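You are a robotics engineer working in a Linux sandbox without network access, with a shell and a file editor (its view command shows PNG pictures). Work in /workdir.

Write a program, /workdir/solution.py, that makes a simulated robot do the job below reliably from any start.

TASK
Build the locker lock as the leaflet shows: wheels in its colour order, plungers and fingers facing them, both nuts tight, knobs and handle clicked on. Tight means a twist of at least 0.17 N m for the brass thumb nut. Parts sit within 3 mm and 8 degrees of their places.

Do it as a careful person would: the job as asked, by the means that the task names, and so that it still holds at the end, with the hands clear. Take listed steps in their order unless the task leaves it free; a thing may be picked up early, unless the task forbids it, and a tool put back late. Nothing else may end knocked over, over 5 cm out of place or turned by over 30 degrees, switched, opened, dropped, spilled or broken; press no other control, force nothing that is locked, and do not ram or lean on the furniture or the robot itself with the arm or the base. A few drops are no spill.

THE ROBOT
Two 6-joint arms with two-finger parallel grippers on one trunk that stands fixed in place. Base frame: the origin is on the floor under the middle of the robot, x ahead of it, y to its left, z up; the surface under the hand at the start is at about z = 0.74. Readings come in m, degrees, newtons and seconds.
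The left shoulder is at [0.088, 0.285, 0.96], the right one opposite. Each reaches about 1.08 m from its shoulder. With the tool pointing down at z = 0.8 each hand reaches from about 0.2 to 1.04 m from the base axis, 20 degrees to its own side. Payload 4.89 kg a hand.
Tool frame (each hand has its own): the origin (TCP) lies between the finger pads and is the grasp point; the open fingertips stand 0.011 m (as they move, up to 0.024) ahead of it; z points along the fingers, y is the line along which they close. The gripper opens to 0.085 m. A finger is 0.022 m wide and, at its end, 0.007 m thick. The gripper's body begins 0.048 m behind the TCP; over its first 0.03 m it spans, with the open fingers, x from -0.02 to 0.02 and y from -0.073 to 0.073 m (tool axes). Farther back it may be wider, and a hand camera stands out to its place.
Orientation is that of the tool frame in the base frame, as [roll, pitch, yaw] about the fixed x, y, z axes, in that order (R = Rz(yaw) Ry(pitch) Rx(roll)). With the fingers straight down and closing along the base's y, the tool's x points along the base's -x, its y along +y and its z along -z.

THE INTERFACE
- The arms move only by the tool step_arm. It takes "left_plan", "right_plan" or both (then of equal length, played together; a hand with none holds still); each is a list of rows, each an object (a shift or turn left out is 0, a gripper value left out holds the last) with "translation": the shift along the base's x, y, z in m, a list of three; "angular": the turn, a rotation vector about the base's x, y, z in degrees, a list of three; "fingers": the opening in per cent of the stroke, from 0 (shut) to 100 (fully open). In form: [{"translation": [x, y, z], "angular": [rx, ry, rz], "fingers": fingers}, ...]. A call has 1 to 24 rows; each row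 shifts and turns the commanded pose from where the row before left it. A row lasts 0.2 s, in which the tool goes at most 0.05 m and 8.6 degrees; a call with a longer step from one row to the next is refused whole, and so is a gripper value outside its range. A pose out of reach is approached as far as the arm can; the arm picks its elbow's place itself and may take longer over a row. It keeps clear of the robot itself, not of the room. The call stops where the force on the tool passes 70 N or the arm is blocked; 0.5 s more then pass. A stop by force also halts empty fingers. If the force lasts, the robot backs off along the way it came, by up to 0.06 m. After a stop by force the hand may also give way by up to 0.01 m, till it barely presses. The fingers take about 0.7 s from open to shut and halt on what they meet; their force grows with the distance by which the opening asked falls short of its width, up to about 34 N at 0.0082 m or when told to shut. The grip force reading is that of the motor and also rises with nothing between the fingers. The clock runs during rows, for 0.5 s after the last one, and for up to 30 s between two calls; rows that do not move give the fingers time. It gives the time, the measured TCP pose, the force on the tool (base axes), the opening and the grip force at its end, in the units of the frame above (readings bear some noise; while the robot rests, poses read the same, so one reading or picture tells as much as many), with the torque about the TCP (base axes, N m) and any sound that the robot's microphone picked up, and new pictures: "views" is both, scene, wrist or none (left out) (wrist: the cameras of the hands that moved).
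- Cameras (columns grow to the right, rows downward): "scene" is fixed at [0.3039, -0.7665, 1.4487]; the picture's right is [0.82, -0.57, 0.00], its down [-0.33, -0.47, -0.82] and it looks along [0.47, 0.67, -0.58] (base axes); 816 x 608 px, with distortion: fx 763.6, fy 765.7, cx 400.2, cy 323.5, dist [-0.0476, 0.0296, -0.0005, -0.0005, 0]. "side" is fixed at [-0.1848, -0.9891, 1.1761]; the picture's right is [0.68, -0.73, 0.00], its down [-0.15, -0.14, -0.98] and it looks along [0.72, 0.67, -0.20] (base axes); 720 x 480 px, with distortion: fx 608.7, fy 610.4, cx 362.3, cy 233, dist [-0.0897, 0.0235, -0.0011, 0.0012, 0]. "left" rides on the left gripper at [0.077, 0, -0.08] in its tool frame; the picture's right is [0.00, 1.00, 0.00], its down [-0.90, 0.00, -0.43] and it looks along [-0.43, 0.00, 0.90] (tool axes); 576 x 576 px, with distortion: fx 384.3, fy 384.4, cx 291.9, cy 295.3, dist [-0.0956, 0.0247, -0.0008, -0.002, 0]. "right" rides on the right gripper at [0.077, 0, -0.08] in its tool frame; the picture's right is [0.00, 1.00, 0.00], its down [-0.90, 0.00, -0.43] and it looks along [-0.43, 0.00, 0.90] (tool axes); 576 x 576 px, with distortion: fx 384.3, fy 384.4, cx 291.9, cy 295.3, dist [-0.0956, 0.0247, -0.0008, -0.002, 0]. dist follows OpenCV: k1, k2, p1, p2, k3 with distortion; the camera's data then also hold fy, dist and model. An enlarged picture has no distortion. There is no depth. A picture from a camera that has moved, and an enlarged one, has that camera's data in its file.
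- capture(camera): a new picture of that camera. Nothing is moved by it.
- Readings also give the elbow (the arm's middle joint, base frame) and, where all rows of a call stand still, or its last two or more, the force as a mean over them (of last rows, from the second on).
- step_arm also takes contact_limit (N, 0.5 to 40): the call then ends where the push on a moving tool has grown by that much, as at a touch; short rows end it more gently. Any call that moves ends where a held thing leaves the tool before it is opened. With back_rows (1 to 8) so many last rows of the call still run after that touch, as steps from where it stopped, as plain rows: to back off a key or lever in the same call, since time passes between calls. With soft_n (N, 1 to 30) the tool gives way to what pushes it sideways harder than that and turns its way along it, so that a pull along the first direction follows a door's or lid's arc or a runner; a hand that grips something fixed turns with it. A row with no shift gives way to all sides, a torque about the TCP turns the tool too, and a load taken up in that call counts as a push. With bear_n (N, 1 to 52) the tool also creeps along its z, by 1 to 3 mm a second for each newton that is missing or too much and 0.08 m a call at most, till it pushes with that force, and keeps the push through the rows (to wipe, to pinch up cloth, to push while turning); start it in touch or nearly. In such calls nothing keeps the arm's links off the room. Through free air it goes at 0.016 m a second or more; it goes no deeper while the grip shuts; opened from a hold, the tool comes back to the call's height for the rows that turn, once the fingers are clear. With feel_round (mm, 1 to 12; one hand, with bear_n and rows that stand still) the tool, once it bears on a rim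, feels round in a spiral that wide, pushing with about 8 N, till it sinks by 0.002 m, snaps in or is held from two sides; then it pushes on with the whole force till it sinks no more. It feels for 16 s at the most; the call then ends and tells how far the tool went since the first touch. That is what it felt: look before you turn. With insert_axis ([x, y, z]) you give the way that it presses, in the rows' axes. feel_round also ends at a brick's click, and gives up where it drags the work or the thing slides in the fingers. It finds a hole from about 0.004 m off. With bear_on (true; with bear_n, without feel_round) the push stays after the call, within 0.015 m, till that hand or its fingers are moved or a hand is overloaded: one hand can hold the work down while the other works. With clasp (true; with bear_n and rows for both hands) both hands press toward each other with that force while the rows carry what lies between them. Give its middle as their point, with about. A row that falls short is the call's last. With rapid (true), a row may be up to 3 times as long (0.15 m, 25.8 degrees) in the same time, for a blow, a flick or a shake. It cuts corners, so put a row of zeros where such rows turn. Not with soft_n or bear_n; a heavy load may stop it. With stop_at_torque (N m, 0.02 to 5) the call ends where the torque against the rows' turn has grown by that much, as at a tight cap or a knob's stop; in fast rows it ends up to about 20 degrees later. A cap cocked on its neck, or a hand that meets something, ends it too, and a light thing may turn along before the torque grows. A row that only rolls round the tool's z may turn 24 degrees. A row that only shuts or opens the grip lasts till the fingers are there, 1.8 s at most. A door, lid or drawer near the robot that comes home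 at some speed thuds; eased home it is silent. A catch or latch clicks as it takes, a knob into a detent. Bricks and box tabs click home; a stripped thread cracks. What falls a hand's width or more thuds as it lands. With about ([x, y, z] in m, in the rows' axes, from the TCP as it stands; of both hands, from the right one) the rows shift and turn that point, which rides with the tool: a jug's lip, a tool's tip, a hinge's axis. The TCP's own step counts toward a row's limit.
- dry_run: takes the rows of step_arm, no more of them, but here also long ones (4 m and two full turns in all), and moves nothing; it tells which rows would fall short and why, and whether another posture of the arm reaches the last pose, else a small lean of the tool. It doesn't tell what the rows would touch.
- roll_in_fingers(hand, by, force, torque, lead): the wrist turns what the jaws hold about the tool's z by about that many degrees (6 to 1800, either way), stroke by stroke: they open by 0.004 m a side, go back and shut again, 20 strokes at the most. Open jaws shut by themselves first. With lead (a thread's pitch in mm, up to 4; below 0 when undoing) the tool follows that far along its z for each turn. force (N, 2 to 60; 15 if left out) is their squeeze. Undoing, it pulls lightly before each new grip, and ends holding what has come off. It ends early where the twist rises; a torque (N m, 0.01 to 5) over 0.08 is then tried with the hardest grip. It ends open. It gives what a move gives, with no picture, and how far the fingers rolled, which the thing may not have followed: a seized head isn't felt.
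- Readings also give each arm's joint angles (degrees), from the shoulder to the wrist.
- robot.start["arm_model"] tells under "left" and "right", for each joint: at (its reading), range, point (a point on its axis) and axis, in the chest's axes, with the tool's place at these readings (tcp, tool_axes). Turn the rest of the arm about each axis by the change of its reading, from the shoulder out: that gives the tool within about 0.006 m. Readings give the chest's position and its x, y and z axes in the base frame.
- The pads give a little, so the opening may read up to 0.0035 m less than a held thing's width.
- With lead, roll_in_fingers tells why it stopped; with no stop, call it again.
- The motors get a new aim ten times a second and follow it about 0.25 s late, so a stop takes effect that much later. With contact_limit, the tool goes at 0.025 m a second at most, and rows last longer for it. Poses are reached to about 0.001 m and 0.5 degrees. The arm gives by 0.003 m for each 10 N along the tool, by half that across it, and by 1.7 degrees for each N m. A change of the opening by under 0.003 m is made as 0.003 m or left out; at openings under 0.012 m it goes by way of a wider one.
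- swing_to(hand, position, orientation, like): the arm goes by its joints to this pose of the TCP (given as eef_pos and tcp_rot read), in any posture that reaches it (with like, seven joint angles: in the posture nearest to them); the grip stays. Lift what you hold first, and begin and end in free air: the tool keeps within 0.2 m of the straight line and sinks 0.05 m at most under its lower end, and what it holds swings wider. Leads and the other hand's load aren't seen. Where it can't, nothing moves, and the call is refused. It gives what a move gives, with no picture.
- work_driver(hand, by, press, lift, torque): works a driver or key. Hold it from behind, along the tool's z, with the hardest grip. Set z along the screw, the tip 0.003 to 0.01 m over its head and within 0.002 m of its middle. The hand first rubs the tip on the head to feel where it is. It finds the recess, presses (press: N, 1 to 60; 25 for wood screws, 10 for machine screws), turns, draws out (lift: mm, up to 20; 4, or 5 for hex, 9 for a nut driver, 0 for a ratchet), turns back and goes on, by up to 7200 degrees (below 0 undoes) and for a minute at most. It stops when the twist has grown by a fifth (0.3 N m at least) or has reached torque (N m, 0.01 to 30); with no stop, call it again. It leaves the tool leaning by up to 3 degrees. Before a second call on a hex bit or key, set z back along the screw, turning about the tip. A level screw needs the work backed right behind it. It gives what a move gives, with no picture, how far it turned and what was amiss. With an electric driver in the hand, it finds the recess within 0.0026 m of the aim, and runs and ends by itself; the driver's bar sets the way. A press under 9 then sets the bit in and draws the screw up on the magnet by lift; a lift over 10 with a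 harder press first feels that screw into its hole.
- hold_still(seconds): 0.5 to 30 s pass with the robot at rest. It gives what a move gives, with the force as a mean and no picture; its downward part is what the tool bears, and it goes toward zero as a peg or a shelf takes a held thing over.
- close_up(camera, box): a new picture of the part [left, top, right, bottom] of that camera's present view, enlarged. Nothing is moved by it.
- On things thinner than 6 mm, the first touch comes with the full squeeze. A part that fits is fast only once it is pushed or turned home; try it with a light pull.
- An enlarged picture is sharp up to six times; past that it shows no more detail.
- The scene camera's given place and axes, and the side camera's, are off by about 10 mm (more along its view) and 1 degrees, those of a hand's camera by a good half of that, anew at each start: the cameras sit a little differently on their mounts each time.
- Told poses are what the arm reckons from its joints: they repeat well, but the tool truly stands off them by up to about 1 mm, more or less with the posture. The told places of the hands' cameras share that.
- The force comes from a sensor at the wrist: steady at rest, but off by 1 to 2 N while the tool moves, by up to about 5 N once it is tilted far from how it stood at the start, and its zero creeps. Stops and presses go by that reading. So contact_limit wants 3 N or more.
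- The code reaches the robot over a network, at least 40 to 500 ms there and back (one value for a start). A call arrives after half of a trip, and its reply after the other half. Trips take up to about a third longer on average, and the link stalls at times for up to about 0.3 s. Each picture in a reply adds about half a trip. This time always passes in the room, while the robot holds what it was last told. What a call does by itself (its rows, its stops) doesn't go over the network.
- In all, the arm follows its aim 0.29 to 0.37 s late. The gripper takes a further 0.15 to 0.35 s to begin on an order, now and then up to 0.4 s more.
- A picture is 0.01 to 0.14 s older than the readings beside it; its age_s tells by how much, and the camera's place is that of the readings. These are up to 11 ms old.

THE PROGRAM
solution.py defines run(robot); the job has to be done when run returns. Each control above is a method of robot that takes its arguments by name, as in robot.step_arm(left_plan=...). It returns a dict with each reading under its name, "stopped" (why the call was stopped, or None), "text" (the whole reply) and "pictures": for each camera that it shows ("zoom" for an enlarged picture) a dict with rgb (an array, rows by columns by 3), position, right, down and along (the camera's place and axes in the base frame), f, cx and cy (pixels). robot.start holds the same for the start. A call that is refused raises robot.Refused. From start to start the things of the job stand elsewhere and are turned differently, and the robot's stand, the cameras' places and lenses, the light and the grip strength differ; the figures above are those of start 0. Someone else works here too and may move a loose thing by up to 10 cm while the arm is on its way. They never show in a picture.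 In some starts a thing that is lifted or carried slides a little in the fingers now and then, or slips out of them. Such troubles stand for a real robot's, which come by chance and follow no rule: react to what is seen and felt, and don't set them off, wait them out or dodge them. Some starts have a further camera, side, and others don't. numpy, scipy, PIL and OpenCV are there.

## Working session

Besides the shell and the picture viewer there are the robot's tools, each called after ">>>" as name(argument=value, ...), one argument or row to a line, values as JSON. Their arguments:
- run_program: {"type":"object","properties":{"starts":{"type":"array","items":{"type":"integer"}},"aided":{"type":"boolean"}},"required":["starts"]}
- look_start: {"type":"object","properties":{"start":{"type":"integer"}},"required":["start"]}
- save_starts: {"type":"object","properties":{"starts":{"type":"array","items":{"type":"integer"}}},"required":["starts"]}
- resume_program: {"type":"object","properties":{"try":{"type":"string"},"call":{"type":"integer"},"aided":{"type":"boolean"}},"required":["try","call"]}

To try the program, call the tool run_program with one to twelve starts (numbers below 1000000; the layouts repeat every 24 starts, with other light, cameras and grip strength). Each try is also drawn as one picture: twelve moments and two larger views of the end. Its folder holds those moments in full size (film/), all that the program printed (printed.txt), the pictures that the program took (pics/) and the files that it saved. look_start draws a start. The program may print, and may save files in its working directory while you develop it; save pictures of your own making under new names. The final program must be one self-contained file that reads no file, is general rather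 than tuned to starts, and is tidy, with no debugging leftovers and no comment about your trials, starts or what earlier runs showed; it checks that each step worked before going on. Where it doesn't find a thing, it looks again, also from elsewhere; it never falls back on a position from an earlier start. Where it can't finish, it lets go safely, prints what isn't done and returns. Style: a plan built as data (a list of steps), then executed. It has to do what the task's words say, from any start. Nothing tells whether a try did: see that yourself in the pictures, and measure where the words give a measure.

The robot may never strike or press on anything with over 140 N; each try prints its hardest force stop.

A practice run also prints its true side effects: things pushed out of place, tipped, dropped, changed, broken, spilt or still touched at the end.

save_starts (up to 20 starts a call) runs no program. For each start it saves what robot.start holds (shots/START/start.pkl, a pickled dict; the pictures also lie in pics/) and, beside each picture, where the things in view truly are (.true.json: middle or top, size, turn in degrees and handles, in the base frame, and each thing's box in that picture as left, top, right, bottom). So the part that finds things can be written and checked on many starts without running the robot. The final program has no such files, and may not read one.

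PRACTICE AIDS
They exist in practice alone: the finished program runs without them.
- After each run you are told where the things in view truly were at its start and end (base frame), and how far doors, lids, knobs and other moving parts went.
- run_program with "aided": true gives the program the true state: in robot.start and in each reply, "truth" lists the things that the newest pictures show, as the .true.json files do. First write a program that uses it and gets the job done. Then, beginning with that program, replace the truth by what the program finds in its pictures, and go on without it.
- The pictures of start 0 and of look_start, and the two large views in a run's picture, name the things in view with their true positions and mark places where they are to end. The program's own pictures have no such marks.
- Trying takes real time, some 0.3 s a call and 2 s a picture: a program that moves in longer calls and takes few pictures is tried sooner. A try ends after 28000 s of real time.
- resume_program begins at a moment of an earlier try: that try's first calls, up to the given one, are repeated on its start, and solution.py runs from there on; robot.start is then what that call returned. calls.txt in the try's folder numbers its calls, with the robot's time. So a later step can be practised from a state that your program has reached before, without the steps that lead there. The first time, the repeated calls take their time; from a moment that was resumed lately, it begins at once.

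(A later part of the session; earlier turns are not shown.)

```bash
cd /workdir && ls && ls src dev runs | head -100 && wc -l src/*.py
```

```text
__pycache__
dev
pics
runs
shots
solution.py
src
start0
tmp
dev:
build.sh
cal6.py
common.py
d1.py
d10.py
d11.py
d2.py
d3.py
d4.py
d5.py
d6.py
d7.py
d8.py
d9.py
exlib.py
g1.py
g2.py
g3.py
g4.py
lg.sh
p1.py
p2.py
pfit.py
rec.py
res.sh
show.py
state.py
x1.py
x2.py
x3.py
x4.py

runs:
003_start0
004_start24
005_start24
006_start27
006_start33
006_start39
006_start40
007_start1
007_start13
007_start14
007_start18
007_start2
007_start3
007_start4
007_start5
008_start0
008_start10
008_start6
009_start0
010_start0
011_start0
012_start0
013_start0
014_start0

src:
a_geom.py
b_parts.py
c_vision.py
d_find.py
e_arm.py
f_bench.py
g_plan.py
h_survey.py
i_work.py
j_steps.py
  225 src/a_geom.py
  163 src/b_parts.py
  220 src/c_vision.py
  103 src/d_find.py
  159 src/e_arm.py
   77 src/f_bench.py
  168 src/g_plan.py
  244 src/h_survey.py
  221 src/i_work.py
  100 src/j_steps.py
 1680 total
```

```bash
cd /workdir && cat src/a_geom.py src/b_parts.py
```

```text
"""Builds the locker lock from its loose parts, with the two hand cameras and the wrist force sensors.

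Lengths are in millimetres and angles in degrees; metres appear only where the robot is spoken to.
"""
import functools
import itertools
from dataclasses import dataclass, replace

import cv2
import numpy as np
from scipy import ndimage
from scipy.spatial.transform import Rotation

TABLE_Z = 740.0
UP = np.array([0.0, 0.0, 1.0])


# ---------------------------------------------------------------- poses

def turn(rotvec):
    return cv2.Rodrigues(np.radians(np.asarray(rotvec, float)))[0]


def turn_of(rotation):
    return Rotation.from_matrix(rotation[:3, :3]).as_rotvec(degrees=True)


def pose(position=(0, 0, 0), rotation=None):
    out = np.eye(4)
    out[:3, 3] = position
    if rotation is not None:
        out[:3, :3] = rotation
    return out


def flat(x, y, z, yaw=0.0):
    return pose((x, y, z), turn((0, 0, yaw)))


def inverse(t):
    return pose(-t[:3, :3].T @ t[:3, 3], t[:3, :3].T)


def apply(t, points):
    return np.asarray(points, float) @ t[:3, :3].T + t[:3, 3]


def shifted(t, by):
    return pose(by) @ t


def raised(t, by):
    return shifted(t, by * UP)


def nudged(t, x):
    """The pose t, shifted by x[:3] and turned about its own origin by x[3:], both in the outer axes."""
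    return pose(t[:3, 3] + x[:3], turn(x[3:6]) @ t[:3, :3])


def difference(a, b):
    """The nudge that takes the pose b to the pose a."""
    return np.r_[(a - b)[:3, 3], turn_of(a[:3, :3] @ b[:3, :3].T)]


def yaw_of(t):
    return np.degrees(np.arctan2(t[1, 0] - t[0, 1], t[0, 0] + t[1, 1]))


def lean_of(t):
    return np.degrees(np.arccos(np.clip(t[..., 2, 2], -1, 1)))


def wrap(angle):
    return (angle + 180.0) % 360.0 - 180.0


def heading(angle):
    angle = np.radians(angle)
    return np.stack([np.cos(angle), np.sin(angle), np.zeros_like(angle)], -1)


def bearing(v):
    return np.degrees(np.arctan2(v[..., 1], v[..., 0]))


def apart(a, b):
    """Level distance between two poses."""
    return np.linalg.norm(a[:2, 3] - b[:2, 3])


# ---------------------------------------------------------------- shapes

def corners(low, high):
    return np.array(list(itertools.product(*zip(low, high))))


def circle(x, y, z, r, step):
    a = np.linspace(0, 2 * np.pi, max(12, int(2 * np.pi * r / step)), endpoint=False)
    c, s = np.cos(a), np.sin(a)
    return np.column_stack([x + r * c, y + r * s, z + 0 * a, -s, c, 0 * a])


def segment(a, b, step):
    a, b = np.asarray(a, float), np.asarray(b, float)
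    length = np.linalg.norm(b - a)
    n = max(1, int(min(length, 8 * np.sqrt(length)) / step))
    t = (np.arange(n)[:, None] + 0.5) / n
    return np.hstack([a + t * (b - a), np.tile((b - a) / length, (n, 1))])


def around(shape, at, margin):
    return apply(at, corners(shape.low - margin, shape.high + margin))


class Lathe:
    """A round solid about an upright axis; its profile lists (radius, height) from the foot up."""

    def __init__(self, profile, x=0.0, y=0.0):
        self.r, self.z = np.array(profile, float).T
        self.x, self.y = x, y
        self.low = np.array([x - self.r.max(), y - self.r.max(), self.z[0]])
        self.high = np.array([x + self.r.max(), y + self.r.max(), self.z[-1]])

    def distance(self, p):
        out = np.hypot(p[..., 0] - self.x, p[..., 1] - self.y) - np.interp(p[..., 2], self.z, self.r)
        return np.maximum(out, np.maximum(self.z[0] - p[..., 2], p[..., 2] - self.z[-1]))

    def hull(self, margin=0.0):
        rings = zip(self.r + margin, self.z + np.linspace(-margin, margin, len(self.z)))
        return np.vstack([circle(self.x, self.y, z, r, r / 4)[:, :3] for r, z in rings])

    def edges(self, eye, step):
        out = [circle(self.x, self.y, z, r, step) for r, z in zip(self.r, self.z)]
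        away, towards = np.hypot(eye[0] - self.x, eye[1] - self.y), bearing(eye[:2] - (self.x, self.y))
        for r0, r1, z0, z1 in zip(self.r, self.r[1:], self.z, self.z[1:]):
            cos = (r0 + (r1 - r0) * (eye[2] - z0) / (z1 - z0)) / max(away, 1e-6)
            if abs(cos) < 1 and z1 - z0 > 1.5:
                for side in (-1, 1):
                    d = heading(towards + side * np.degrees(np.arccos(cos)))
                    out.append(segment(r0 * d + (self.x, self.y, z0), r1 * d + (self.x, self.y, z1), step))
        return out


class Rod:
    """A round solid that points along -y at the height z; its profile lists (radius, -y)."""

    def __init__(self, profile, z):
        self.lathe, self.at = Lathe(profile), pose((0, 0, z), turn((90, 0, 0)))
        self.low, self.high = np.sort(apply(self.at, [self.lathe.low, self.lathe.high]), axis=0)

    def distance(self, p):
        return self.lathe.distance(apply(inverse(self.at), p))

    def hull(self, margin=0.0):
        return apply(self.at, self.lathe.hull(margin))

    def edges(self, eye, step):
        flanks = self.lathe.edges(apply(inverse(self.at), eye), step / 2)[len(self.lathe.r):]
        return [np.hstack([apply(self.at, e[:, :3]), e[:, 3:] @ self.at[:3, :3].T]) for e in flanks]


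class Block:
    """A box along the axes, given by its three spans."""

    def __init__(self, xs, ys, zs):
        self.low, self.high = np.sort(np.array([xs, ys, zs], float), axis=1).T

    def distance(self, p):
        return np.maximum(self.low - p, p - self.high).max(-1)

    def hull(self, margin=0.0):
        return corners(self.low - margin, self.high + margin)

    def edges(self, eye, step):
        ends = self.hull()
        return [segment(ends[i], ends[i | bit], step) for i in range(8) for bit in (1, 2, 4) if not i & bit]


class Shape:
    """Solids, with the round holes (x, y, z, radius) and straight lines that show on them."""

    def __init__(self, solids, holes=(), lines=()):
        self.solids, self.holes, self.lines = solids, holes, lines
        ends = np.vstack([(s.low, s.high) for s in solids] + list(lines))
        self.low, self.high = ends.min(0), ends.max(0)
        self.middle = (self.low + self.high) / 2
        self.radius = np.linalg.norm(self.high - self.low) / 2

    def distance(self, p):
        return np.min([s.distance(p) for s in self.solids], axis=0)

    def hull(self, margin=0.0):
        return np.vstack([s.hull(margin) for s in self.solids])

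    def edges(self, eye, step):
        """Rows of (point, direction) along every edge, hidden or not."""
        out = [e for s in self.solids for e in s.edges(eye, step)]
        return np.vstack(out + [circle(*h, step) for h in self.holes] + [segment(a, b, step) for a, b in self.lines])

    @functools.lru_cache
    def skin(self, step):
        """Points on the surface, about a step apart."""
        out = [self.hull()]
        for s in self.solids:
            ticks = [np.linspace(a, b, int((b - a) / step) + 2) for a, b in zip(s.low, s.high)]
            points = np.stack(np.meshgrid(*ticks), -1).reshape(-1, 3)
            out.append(points[np.abs(s.distance(points) + 0.25 * step) < 0.26 * step])
        return np.vstack(out)

    def hides(self, points, eye, margin=-0.05):
        """Which of the points lie behind this shape, as seen from the eye."""
        rays = eye - points
        rays /= np.linalg.norm(rays, axis=1, keepdims=True)
        slope = 1 / np.where(np.abs(rays) < 1e-9, 1e-9, rays)
        hidden = np.zeros(len(points), bool)
        for s in self.solids:
            a, b = (s.low - margin - points) * slope, (s.high + margin - points) * slope
            near, far = np.maximum(np.minimum(a, b).max(1), 0), np.maximum(a, b).min(1)
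            hit = np.flatnonzero((near < far) & ~hidden)
            if len(hit) and not isinstance(s, Block):
                along = np.linspace(near[hit], far[hit], 16).T[..., None]
                hit = hit[s.distance(points[hit, None] + along * rays[hit, None]).min(1) < margin]
            hidden[hit] = True
        return hidden


# ---------------------------------------------------------------- the lock and its parts
# Every shape stands on z = 0 and is drawn as it sits in the lock: x along the lock, y towards the sockets.

FLOOR = 22.0
STUDS_X = (-148.0, 148.0)
WHEELS_X = (-98.0, -36.0, 26.0)
CAM_X = 92.0
SOCKETS_Y = 35.0
FENCE_Y = -34.0


def lock_base():
    def pin(x, y, top):
        return Lathe([(2.95, FLOOR), (2.95, top - 4), (1.8, top)], x, y)

    rim = (FLOOR, 28)
    solids = [Block((-174, 174), (-66, 66), (0, 18)), Block((-168, 168), (-52, 52), (18, FLOOR)),
              Block((-168, 168), (-52, -49), rim), Block((-168, CAM_X - 9), (49, 52), rim),
              Block((CAM_X + 9, 168), (49, 52), rim), *[pin(x, 0, 52) for x in (*WHEELS_X, CAM_X)]]
    for k, stud in zip((-1, 1), STUDS_X):
        solids += [Block((165 * k, 168 * k), (-52, 52), rim), Lathe([(3, FLOOR), (3, 59), (2, 60)], stud),
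                   pin(WHEELS_X[1] + 82 * k, FENCE_Y, 38)]
        for x in WHEELS_X:
            solids += [Block((x + 8.7 * k, x + 11.2 * k), (SOCKETS_Y - 9.2, SOCKETS_Y + 9.2), (FLOOR, 27.7)),
                       Block((x - 8.7, x + 8.7), (SOCKETS_Y + 6.7 * k, SOCKETS_Y + 9.2 * k), (FLOOR, 27.7))]
    return Shape(solids, [(160 * i, 60 * j, 19.4, 3.9) for i in (-1, 1) for j in (-1, 1)])


def sleeve(height):
    return Shape([Lathe([(9, 0.3), (9, height - 0.6), (8.4, height)])], [(0, 0, height, 4.55)])


TABLE = Shape([Block((-600, 600), (-350, 450), (-0.2, 0))])
BASE = lock_base()
WHEEL = Shape([Lathe([(19, 0), (19, 4.2)]), Lathe([(7, 4.2), (7, 29.2), (6.2, 30)])], [(0, 0, 30, 3.45)])
SPRING = Shape([Block((-8, 8), (-6, 6), (0, 18)), Rod([(1.75, 6), (1.75, 11), (0.7, 15)], 11.6)])
CAM = Shape([Lathe([(13, 0), (13, 7)]), Lathe([(6.8, 7), (6.8, 39)]), Block((-7.5, 7.5), (10, 61.3), (0, 4.2))],
            [(0, 0, 39, 3.35)])
FENCE = Shape([Block((-92, 92), (-8, 8), (0, 14)), *[Block((x - 2, x + 2), (8, 13.8), (9, 13.8)) for x in (-62, 0, 62)]],
              [(x, 0, 14, 3.5) for x in (-82, 82)])
COVER = Shape([Block((-163, 163), (-28, 28), (0, 6))],
              [(x, 0, 6, 3.45) for x in STUDS_X] + [(x, 0, 6, 7.5) for x in (*WHEELS_X, CAM_X)])
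STICKS = Shape([Block((-105, 105), (-3, 3), (-14, -11)),  # what the loose cover lies on
                *[Block((105 * k, 121 * k), (-37, 37), (-14, 0)) for k in (-1, 1)]])
NUT = Shape([Lathe([(11.9, 0), (11.9, 11), (11.3, 11.6)])], [(0, 0, 11.6, 3.35)])
KNOB = Shape([Lathe([(12.8, 0), (12.8, 12), (12.25, 17), (10.5, 20)])])
HANDLE = Shape([Lathe([(11.5, 0), (11.5, 12.5), (10, 15.2)]), Block((-5.3, 5.3), (-24.3, 24.3), (15.6, 28))])


@dataclass(frozen=True)
class Hold:
    """Where the fingers take a part."""
    width: float
    low: float  # the fingertips' least height over the part's foot
    across: tuple = tuple(range(0, 360, 15))  # the bearings along which they may close
    along: tuple = (0,)  # places on the part's x
    cants: tuple = (0,)  # how far the pads may stand out of plumb
    skews: tuple = (0,)  # how far they may stand askew
    squares_up: bool = True  # whether the squeeze turns the part true to the pads
    cost: float = 0.0


@dataclass(frozen=True)
class Mark:
    """The notch or line that shows how a round part is turned."""
    bearing: float
    radii: tuple
    half_width: float
    height: float


@dataclass(eq=False)
class Kind:
    """What is known of one sort of part."""
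    name: str
    shape: Shape
    tone: tuple  # its colour less the table's, see tones()
    holds: list
    period: float = 0.0  # the turn after which its outline repeats; 0 if it is round
    mark: Mark = None

    @property
    def reversible(self):
        """Whether it fits either way up."""
        return not self.period and not self.mark


def wheel(colour, tone, notch):
    return Kind(f"{colour} wheel", WHEEL, tone, [Hold(14, 10)], mark=Mark(notch, (15, 18.4), 2.5, 4.2))


def either_way(*values):
    return tuple(sorted({k * value for value in values for k in (-1, 1)}))


KINDS = {kind.name: kind for kind in [
    Kind("spacer", sleeve(20), (0.46, 0.37, -0.35), [Hold(18, 7.5)]),
    Kind("collar", sleeve(9), (-0.14, -0.24, 0.35), [Hold(18, 1.3)]),
    wheel("red", (0.88, -0.26, -1.0), 54),
    wheel("yellow", (0.09, 0.67, 0.0), 270),
    wheel("blue", (-0.6, -0.75, -0.5), 126),
    Kind("click spring", SPRING, (-0.61, 0.06, -0.3), period=360,
         holds=[Hold(16, 7.5, either_way(90)), Hold(20, 4, either_way(53, 127), cost=6)]),
    Kind("cam", CAM, (-0.09, -0.16, -0.1), [Hold(13.6, 15)], period=360),
    Kind("fence", FENCE, (0.15, 0.85, -0.25), period=360,
         holds=[Hold(16, 7.3, (0, 180), either_way(20, 25, 31, 37)),
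                Hold(16, 1.5, (0, 180), either_way(20, 31, 42), either_way(0, 10, 15, 20), cost=0.5),
                Hold(16, 1.5, (0, 180), either_way(27, 35), skews=either_way(15, 25, 35, 45), cost=1)]),
    Kind("cover", COVER, (-0.9, -0.25, 0.0), period=360,
         holds=[Hold(56, -3 - cant, (0, 180), either_way(5, 15, 25), either_way(cant), squares_up=False)
                for cant in range(0, 10, 3)]),
    Kind("nut", NUT, (0.14, 0.75, -0.1), [Hold(23.8, 2)]),
    Kind("handle", HANDLE, (-0.09, -0.16, 0.0), period=180,
         holds=[Hold(10.6, 17, either_way(90)), Hold(23, 2, either_way(68, 112), cost=6)]),
    Kind("knob", KNOB, (-0.1, -0.22, -1.0), [Hold(25.6, 3)], mark=Mark(90, (4, 10), 1.1, 20)),
]}

# The leaflet is drawn in the plane of its card: x to the right, y up the page.
LEAFLET = Shape([Block((-210, 210), (0, 299), (-0.2, 0))],
                lines=[((x, 9.5, 0), (x, 270.5, 0)) for x in (-201, -67, 67, 201)]
                + [((-201, y, 0), (201, y, 0)) for y in (9.5, 96.5, 183.5, 270.5)])
LEAFLET_STANCE = pose((0, 0, 4.5), turn((60, 0, 0)))
LEAFLET_STAND = Shape([Block((-212, 212), (y - 2, 190), (0, 6 + 1.73 * (y + 5))) for y in range(0, 150, 5)])
DRAWN_WHEELS = [(101.5, 236.5, 0), (122, 234, 0), (142.5, 231.5, 0)]  # in the third panel, over their pins


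# ---------------------------------------------------------------- the hand's shape, in the tool's frame

STROKE = 85.0
CAMERA_AND_WRIST = Shape([Block((40, 112), (-25, 25), (-125, -64)), Lathe([(62, -240), (62, -100), (45, -72)])])


def fingertip(opening):
    """How far the fingertips stand ahead of the TCP; they swing on links as the hand opens."""
    return np.sqrt(57.5 ** 2 - (opening / 2 - 5.5) ** 2) - 33.0


@functools.lru_cache
def hand_shape(opening):
    y, z = opening / 2, fingertip(opening)
    solids = [Block((-20, 20), (-73, 73), (-110, z - 60))]
    for k in (-1, 1):
        solids += [Block((-11, 11), (k * y, k * (y + 7.5)), (z - 38, z)),
                   Block((-8, 8), (k * (y + 7), k * (y + 16)), (z - 38, z - 9)),
                   Block((-19, 19), (k * y, k * (y + 38)), (z - 60, z - 38))]
    return Shape(solids)


def pad_lines():
    """The edges of the open finger pads that the hand's camera sees."""
    lines = []
    for k in (-1, 1):
        face, rubber, back = k * 42.55, k * 44.0, k * 49.3
        lines += [((11, rubber, -26.5), (11, rubber, 8)), ((11, back, -26.5), (11, back, 8)),
                  ((11, rubber, -26.5), (11, back, -26.5)), ((-11, face, -26.5), (-11, face, 8)),
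                  ((-8, face, 11), (8, face, 11))]
    return Shape([], lines=lines)


PADS = pad_lines()
HAND_CORNERS = np.vstack([CAMERA_AND_WRIST.hull(), hand_shape(STROKE).hull()])
```

```bash
cd /workdir && cat src/c_vision.py src/d_find.py
```

```text
# ---------------------------------------------------------------- fitting shapes to pictures

EDGE = 0.12  # the contrast, in log brightness, from which an edge counts as clear
FINE = (1.0, 0.6, 0.35, 0.2, 0.2)  # how far to look for edges, round by round
COARSE = (3.0, 2.0, 2.0, 1.4, 1.0, *FINE)


def camera_pose(picture):
    axes = np.column_stack([picture["right"], picture["down"], picture["along"]])
    return pose(1000 * np.asarray(picture["position"]), Rotation.from_matrix(axes).as_matrix())


class View:
    """An enlarged picture of a hand camera.

    `tool` and `camera` are the poses that it was taken from, `doubt` is how far the latter may be off.
    """

    def __init__(self, picture, tool, camera, doubt, opening):
        self.rgb = np.ascontiguousarray(picture["rgb"][..., :3], np.uint8)
        self.k = np.array([[picture["f"], 0, picture["cx"]], [0, picture["f"], picture["cy"]], [0, 0, 1.0]])
        self.tool, self.camera, self.doubt = tool, camera, doubt
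        self.hand = hand_shape(opening + 2.5)
        self._slopes = {}

    def pixels(self, in_camera):
        q = in_camera @ self.k.T
        return q[..., :2] / np.maximum(q[..., 2:], 1.0)

    def project(self, points):
        return self.pixels(apply(inverse(self.camera), points))

    def on_level(self, uv, z):
        """Where the rays of these pixels meet the level z."""
        uv = np.asarray(uv, float)
        rays = np.concatenate([uv, np.ones_like(uv[..., :1])], -1) @ (self.camera[:3, :3] @ np.linalg.inv(self.k)).T
        return self.camera[:3, 3] + rays * (z - self.camera[2, 3]) / np.minimum(rays[..., 2:], -1e-3)

    def scale(self, point):
        """Pixels to the millimetre at a point."""
        return self.k[0, 0] / max(apply(inverse(self.camera), point)[2], 20.0)

    def shows(self, uv, border=3):
        size = np.array(self.rgb.shape[1::-1])
        return ((uv > border) & (uv < size - 1 - border)).all(-1)

    def shadow(self, things, margin):
        """A mask of the pixels that the (shape, pose) pairs cover."""
        mask = np.zeros(self.rgb.shape[:2], np.uint8)
        for shape, at in things:
            for s in shape.solids:
                hull = apply(inverse(self.camera) @ at, s.hull(margin))
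                if hull[:, 2].max() > 5:
                    hull[:, 2] = np.maximum(hull[:, 2], 10)
                    cv2.fillConvexPoly(mask, cv2.convexHull(self.pixels(hull).astype(np.int32)), 1)
        return mask

    def open_at(self, uv):
        """Which pixels are in the picture and clear of the hand."""
        return self.shows(uv, 6) & (sample(self.shadow([(self.hand, self.tool)], self.doubt), uv) == 0)

    def screened(self, points, screens, margin=0.8):
        """Which points any of the (shape, pose) pairs keeps from view."""
        hidden = np.zeros(len(points), bool)
        for shape, at in screens:
            back = inverse(at)
            hidden |= shape.hides(apply(back, points), apply(back, self.camera[:3, 3]), margin)
        return hidden

    def colours(self, points):
        return sample(self.rgb, self.project(points)).astype(float)

    def slopes(self, blur):
        """Contrast across columns and across rows, for each colour, at this blur in pixels."""
        if blur not in self._slopes:
            soft = cv2.GaussianBlur(np.log(self.rgb.astype(np.float32) + 25), (0, 0), blur)
            gain = 2.5 * np.hypot(blur, 0.8) / 8
            self._slopes[blur] = (gain * cv2.Sobel(soft, -1, 1, 0), gain * cv2.Sobel(soft, -1, 0, 1))
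        return self._slopes[blur]

    def contrast(self, uv, normals, blur):
        gx, gy = self.slopes(blur)
        return np.linalg.norm(sample(gx, uv) * normals[..., :1] + sample(gy, uv) * normals[..., 1:], axis=-1)

    def outline(self, shape, in_camera, step, screens=(), whole=False):
        """The shape's edge points that are in view: in its own frame, as pixels, and their normals there.

        With whole, those outside the picture or behind the hand are kept.
        """
        eye = inverse(in_camera)[:3, 3]
        edges = shape.edges(eye, step)
        if not whole:
            edges = edges[self.shows(self.pixels(apply(in_camera, edges[:, :3])))]
            screens = screens if shape is PADS else [*screens, (self.hand, self.tool)]
        edges = edges[~shape.hides(edges[:, :3], eye)]
        edges = edges[~self.screened(apply(self.camera @ in_camera, edges[:, :3]), screens)]
        uv = self.pixels(apply(in_camera, edges[:, :3]))
        along = self.pixels(apply(in_camera, edges[:, :3] + 0.05 * edges[:, 3:])) - uv
        return edges[:, :3], uv, along[:, ::-1] * (1, -1) / (np.linalg.norm(along, axis=1, keepdims=True) + 1e-9)

    def drawing(self, things, radius):
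        """A mask of the pixels within a radius of the edges that the (shape, pose) pairs show."""
        mask = np.zeros(self.rgb.shape[:2], np.uint8)
        for n, (shape, at) in enumerate(things):
            _, uv, _ = self.outline(shape, inverse(self.camera) @ at, 0.6, things[:n] + things[n + 1:])
            mask[tuple(np.rint(uv).astype(int).T[::-1])] = 1
        return cv2.dilate(mask, disc(int(np.ceil(radius))))

    def support(self, shape, at, screens=(), step=1.0):
        """The share of the shape's outline, from 0 to 1, under which the picture has an edge."""
        _, uv, normals = self.outline(shape, inverse(self.camera) @ at, step, screens)
        if len(uv) < 12:
            return 0.0
        reach = max(1.0, 0.25 * self.scale(apply(at, shape.middle)))
        spots = uv[:, None] + np.linspace(-reach, reach, 5)[:, None] * normals[:, None]
        across = self.contrast(spots, normals[:, None], 1.0)
        along = self.contrast(spots, normals[:, None, ::-1] * (1, -1), 1.0)
        return float(np.clip(((across - 1.5 * along).max(1) - 0.04) / EDGE, 0, 1).mean())


def disc(radius):
    return cv2.getStructuringElement(cv2.MORPH_ELLIPSE, (2 * radius + 1,) * 2)


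def sample(image, uv):
    spots = np.asarray(uv, np.float32).reshape(-1, 2)
    rows = np.pad(spots, ((0, -len(spots) % 256 + 256), (0, 0))).reshape(-1, 256, 2)
    out = cv2.remap(image, rows, None, cv2.INTER_LINEAR, borderMode=cv2.BORDER_REPLICATE)
    return out.reshape(-1, *image.shape[2:])[:len(spots)].reshape(*np.shape(uv)[:-1], *image.shape[2:])


def nearest_edges(view, uv, normals, reach):
    """For each outline point: how far along its normal the likeliest edge lies, and how clear that is."""
    blur = 1.0 if reach < 5 else 2.0
    steps = np.linspace(-2 * reach, 2 * reach, 2 * int(3 * reach / blur) + 3)
    c = view.contrast(uv[:, None] + steps[:, None] * normals[:, None], normals[:, None], blur)
    before, here, after = c[:, :-2], c[:, 1:-1], c[:, 2:]
    merit = (here >= before) * (here > after) * here ** 2 / (here ** 2 + EDGE ** 2)
    best = np.arange(len(c)), (merit * np.exp(-0.5 * (steps[1:-1] / reach) ** 2)).argmax(1)
    between = 0.5 * (after - before)[best] / np.maximum((2 * here - before - after)[best], 1e-6)
    return steps[best[1] + 1] + np.clip(between, -1, 1) * (steps[1] - steps[0]), merit[best]


def fit(sights, placed, spread, reaches):
    """Finds the unknowns x that lay outlines on their edges.

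    sights: (view, shape, step, screens) each. placed(x): each shape's pose in its view's camera.
    spread: how far each unknown may be from zero. reaches: how far to look for edges, round by round.
    """
    spread = np.asarray(spread, float)
    x, free = np.zeros(len(spread)), np.flatnonzero(spread)
    for reach in reaches:
        poses = placed(x)
        trials = [placed(x + 0.01 * np.eye(len(x))[i]) for i in free]
        parts = []
        for n, (view, shape, step, screens) in enumerate(sights):
            points, uv, normals = view.outline(shape, poses[n], step, screens)
            if len(points) >= 8:
                pixels = max(1.2, reach * view.k[0, 0] / np.median(apply(poses[n], points)[:, 2]))
                off, clear = nearest_edges(view, uv, normals, pixels)
                moves = [((view.pixels(apply(t[n], points)) - uv) * normals).sum(1) / 0.01 for t in trials]
                parts.append(np.column_stack([clear, np.column_stack([off, *moves]) / pixels]))
        if not parts:
            break
        table = np.vstack(parts)
        clear, off, moves = table[:, 0], table[:, 1], table[:, 2:]
        change = np.zeros(len(free))
        for width in (1.5, 0.8, 0.5, 0.5):
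            weighted = moves.T * clear / (1 + ((off - moves @ change) / width) ** 2)
            change = np.linalg.solve(weighted @ moves + np.diag(spread[free] ** -2),
                                     weighted @ off - x[free] * spread[free] ** -2)
        x[free] += change
    return x


def refine(views, shape, at, spread, reaches=FINE, screens=(), step=1.0):
    """The pose near `at` that fits the views best; spread gives the freedom along and about the base's x, y, z."""
    backs = [inverse(view.camera) for view in views]
    sights = [(view, shape, step, screens) for view in views]
    return nudged(at, fit(sights, lambda x: backs @ nudged(at, x), spread, reaches))


def top_view(view, image, middle, half, cell, z):
    """The image laid on the level z round a point: columns along the base's x, rows along its y."""
    ticks = (np.arange(2 * half + 1) - half) * cell
    points = np.dstack([*np.meshgrid(middle[0] + ticks, middle[1] + ticks), np.full((len(ticks),) * 2, z)])
    uv = view.project(points)
    return sample(image, uv), uv


def search(view, shape, poses, span, cell, known=()):
    """Slides each of the poses over the level, by up to span, and ranks them as (match, pose).

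    The edges of the known (shape, pose) pairs do not count.
    """
    middle = apply(poses[0], shape.middle)
    soft = cv2.GaussianBlur(np.log(view.rgb.astype(np.float32) + 25), (0, 0), max(0.6, 0.7 * cell * view.scale(middle)))
    outlines = []
    for at in poses:
        _, uv, normals = view.outline(shape, inverse(view.camera) @ at, 1.5 * cell, whole=True)
        spots = view.on_level(uv, middle[2])
        along = view.on_level(uv + normals[:, ::-1] * (1, -1), middle[2]) - spots
        outlines.append((np.rint((spots - middle)[:, :2] / cell).astype(int), 2 * np.arctan2(along[:, 1], along[:, 0])))
    size = min(max(np.abs(spots).max(initial=1) for spots, _ in outlines), int(3 * shape.radius / cell))
    slide = int(np.ceil(span / cell))
    level, uv = top_view(view, soft, middle, size + slide, cell, middle[2])
    gx, gy = 0.3 * cv2.Sobel(level, -1, 1, 0), 0.3 * cv2.Sobel(level, -1, 0, 1)
    xx, yy, xy = (gx * gx).sum(2), (gy * gy).sum(2), (gx * gy).sum(2)
    counts = view.open_at(uv) & (sample(view.drawing(known, 1.3 * cell * view.scale(middle)), uv) == 0)
    grain = np.dstack([yy - xx, -2 * xy]) * (counts / (xx + yy + EDGE ** 2))[..., None]
    ranked = []
    for at, (spots, angles) in zip(poses, outlines):
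        template = np.zeros((2 * size + 1, 2 * size + 1, 2), np.float32)
        columns, rows = (np.clip(spots, -size, size) + size).T
        np.add.at(template, (rows, columns), np.column_stack([np.cos(angles), np.sin(angles)]))
        _, match, _, spot = cv2.minMaxLoc(cv2.matchTemplate(grain.astype(np.float32), template, cv2.TM_CCORR))
        ranked.append((match / max(len(spots), 10), shifted(at, np.r_[(np.array(spot) - slide) * cell, 0])))
    return sorted(ranked, key=lambda item: -item[0])


# ---------------------------------------------------------------- telling the parts from the table and from each other

def tones(rgb):
    """Red against green, green against blue, and brightness, all as logarithms."""
    r, g, b = np.moveaxis(np.log(np.asarray(rgb, np.float32) + 6), -1, 0)
    return np.stack([r - g, g - b, g], -1)


def oddness(difference):
    """How far a difference of tones goes beyond what grain and shade do to the wood; over 1 is a thing."""
    return np.linalg.norm(difference / (0.09, 0.12, 0.8), axis=-1)


def patches(view, free):
    """(pixels, tone) of each patch, within the mask, that does not look like the table round it."""
    if free.sum() < 500:
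        return []
    seen = tones(cv2.GaussianBlur(view.rgb, (0, 0), 1.0))
    seen[~free] = np.median(seen[free], axis=0)
    ground = ndimage.median_filter(cv2.resize(seen, (48, 48), interpolation=cv2.INTER_AREA), (11, 11, 1))
    seen -= cv2.resize(ground, free.shape[::-1])
    odd = ndimage.binary_opening(ndimage.binary_closing((oddness(seen) > 1) & free, iterations=2), iterations=2)
    labels, count = ndimage.label(odd)
    core = ndimage.binary_erosion(odd, iterations=2)
    return [(np.argwhere(labels == n)[:, ::-1], np.median(seen[core & (labels == n)], axis=0)) for n in range(1, count + 1)]


def turned_to_mark(view, kind, at):
    """The pose of a round part, turned to where both sides of its mark are seen; None if they are not."""
    mark, angles = kind.mark, np.arange(360)
    out, across = (heading(angles + a)[:, None, None] for a in (0, 90))
    points = np.linspace(*mark.radii, 8)[:, None] * out + mark.height * UP
    points = points + np.array([-mark.half_width, mark.half_width])[:, None, None] * across
    uv = view.project(apply(at, points))
    along = view.project(apply(at, points + out)) - uv
    normals = along[..., ::-1] * (1, -1) / np.linalg.norm(along, axis=-1, keepdims=True)
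    hidden = kind.shape.hides(points.reshape(-1, 3) + 0.6 * UP, apply(inverse(at), view.camera[:3, 3]), 0.4)
    blur = max(1, round(0.25 * view.scale(at[:3, 3])))
    edge = view.contrast(uv, normals, blur) - view.contrast(uv, normals[..., ::-1] * (1, -1), blur)
    edge = np.maximum(edge, 0) * (view.open_at(uv) & ~hidden.reshape(edge.shape))
    clear = (edge / (edge + EDGE)).mean(2).min(1)
    return at @ flat(0, 0, 0, clear.argmax() - mark.bearing) if clear.max() > 0.3 else None


def likely_poses(view, kind, spot, span):
    """(support, pose) for the best ways in which a part may stand within span of a spot, the best first."""
    shape = kind.shape
    cell = float(np.clip(shape.radius / 45, 0.5, 3.0))
    yaws = np.linspace(0, kind.period, int(kind.period * shape.radius / cell / 120) + 1, endpoint=False)
    ranked = [at for _, at in search(view, shape, [flat(*spot, yaw) @ pose(-shape.middle * (1, 1, 0)) for yaw in yaws], span, cell)]
    starts = ranked[:1] + [at for at in ranked if kind.period > 180 and abs(wrap(yaw_of(at) - yaw_of(ranked[0]))) > 150][:1]
    reaches = (2 * cell, cell, 0.6, 0.35, 0.2, 0.2)
    fits = [refine([view], shape, at, (3, 3, 0, 0, 0, 5 if kind.period else 0), reaches) for at in starts]
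    return sorted([(view.support(shape, at), at) for at in fits], key=lambda item: -item[0])


def recognise(view, kinds, spot, area):
    """(kind, pose) of the part that stands near the spot; None unless its kind and its turn are both plain."""
    found = []
    for kind in kinds:
        if area > 8 * kind.shape.radius or kind.shape.radius < 50:
            level = TABLE_Z - STICKS.low[2] * (kind.shape is COVER)
            found += [(*item, kind) for item in likely_poses(view, kind, (*spot[:2], level), 6 + kind.shape.radius / 2)]
    found.sort(key=lambda item: -item[0])
    if not found or found[0][0] < 0.58 or (len(found) > 1 and found[0][0] - found[1][0] < 0.03):
        return None
    _, at, kind = found[0]
    at = turned_to_mark(view, kind, at) if kind.mark else at
    return None if at is None else (kind, at)


def fallen_poses(kind, middle):
    """The ways in which a part may stand, lean or lie with its middle at a point."""
    shape = kind.shape
    if not kind.period:
        leans = [(lean, 0) for lean in (30, 60, 90, 115)]
    elif shape.radius < 50:
        leans = list(itertools.product((40, 90), range(0, int(kind.period), 45)))
    else:
        leans = [(18, 0), (9, 90), (18, 180), (9, 270)]
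    return [pose(middle, turn(yaw * UP) @ turn(lean * heading(axis))) @ pose(-shape.middle) for lean, axis in [(0, 0), *leans]
            for yaw in np.arange(0, 360 if lean else kind.period or 1, np.clip(300 / shape.radius, 2.5, 15))]


def locate(views, kind, middle, span, known):
    """The pose of a part that lies anyhow within span of a point, among known things; None if the views show none."""
    shape, best = kind.shape, (0.55, None)
    for view in views:
        for match, at in search(view, shape, fallen_poses(kind, middle), span, float(np.clip(shape.radius / 35, 0.8, 3)), known)[:8]:
            at = refine([view], shape, at, (20, 20, 20, 15, 15, 15), COARSE[:6], step=1.5)
            at = refine(views, shape, at, (9, 9, 9, 15, 15, 15), COARSE, step=1.5)
            supports = sorted(v.support(shape, at, known) for v in views)
            print("     try", round(match, 2), at[:3, 3], round(lean_of(at)), np.array(supports))  #D
            score = np.mean(supports[1:])
            new = all(np.linalg.norm(apply(at - other, shape.middle)) > 6 for s, other in known if s is shape)
            if score > best[0] and new and apply(at, shape.hull())[:, 2].min() > TABLE_Z - 3:
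                best = score, at
    at = best[1]
    if at is not None and kind.mark:
        at = next((turned for turned in (turned_to_mark(v, kind, at) for v in views) if turned is not None), at)
    return at
```

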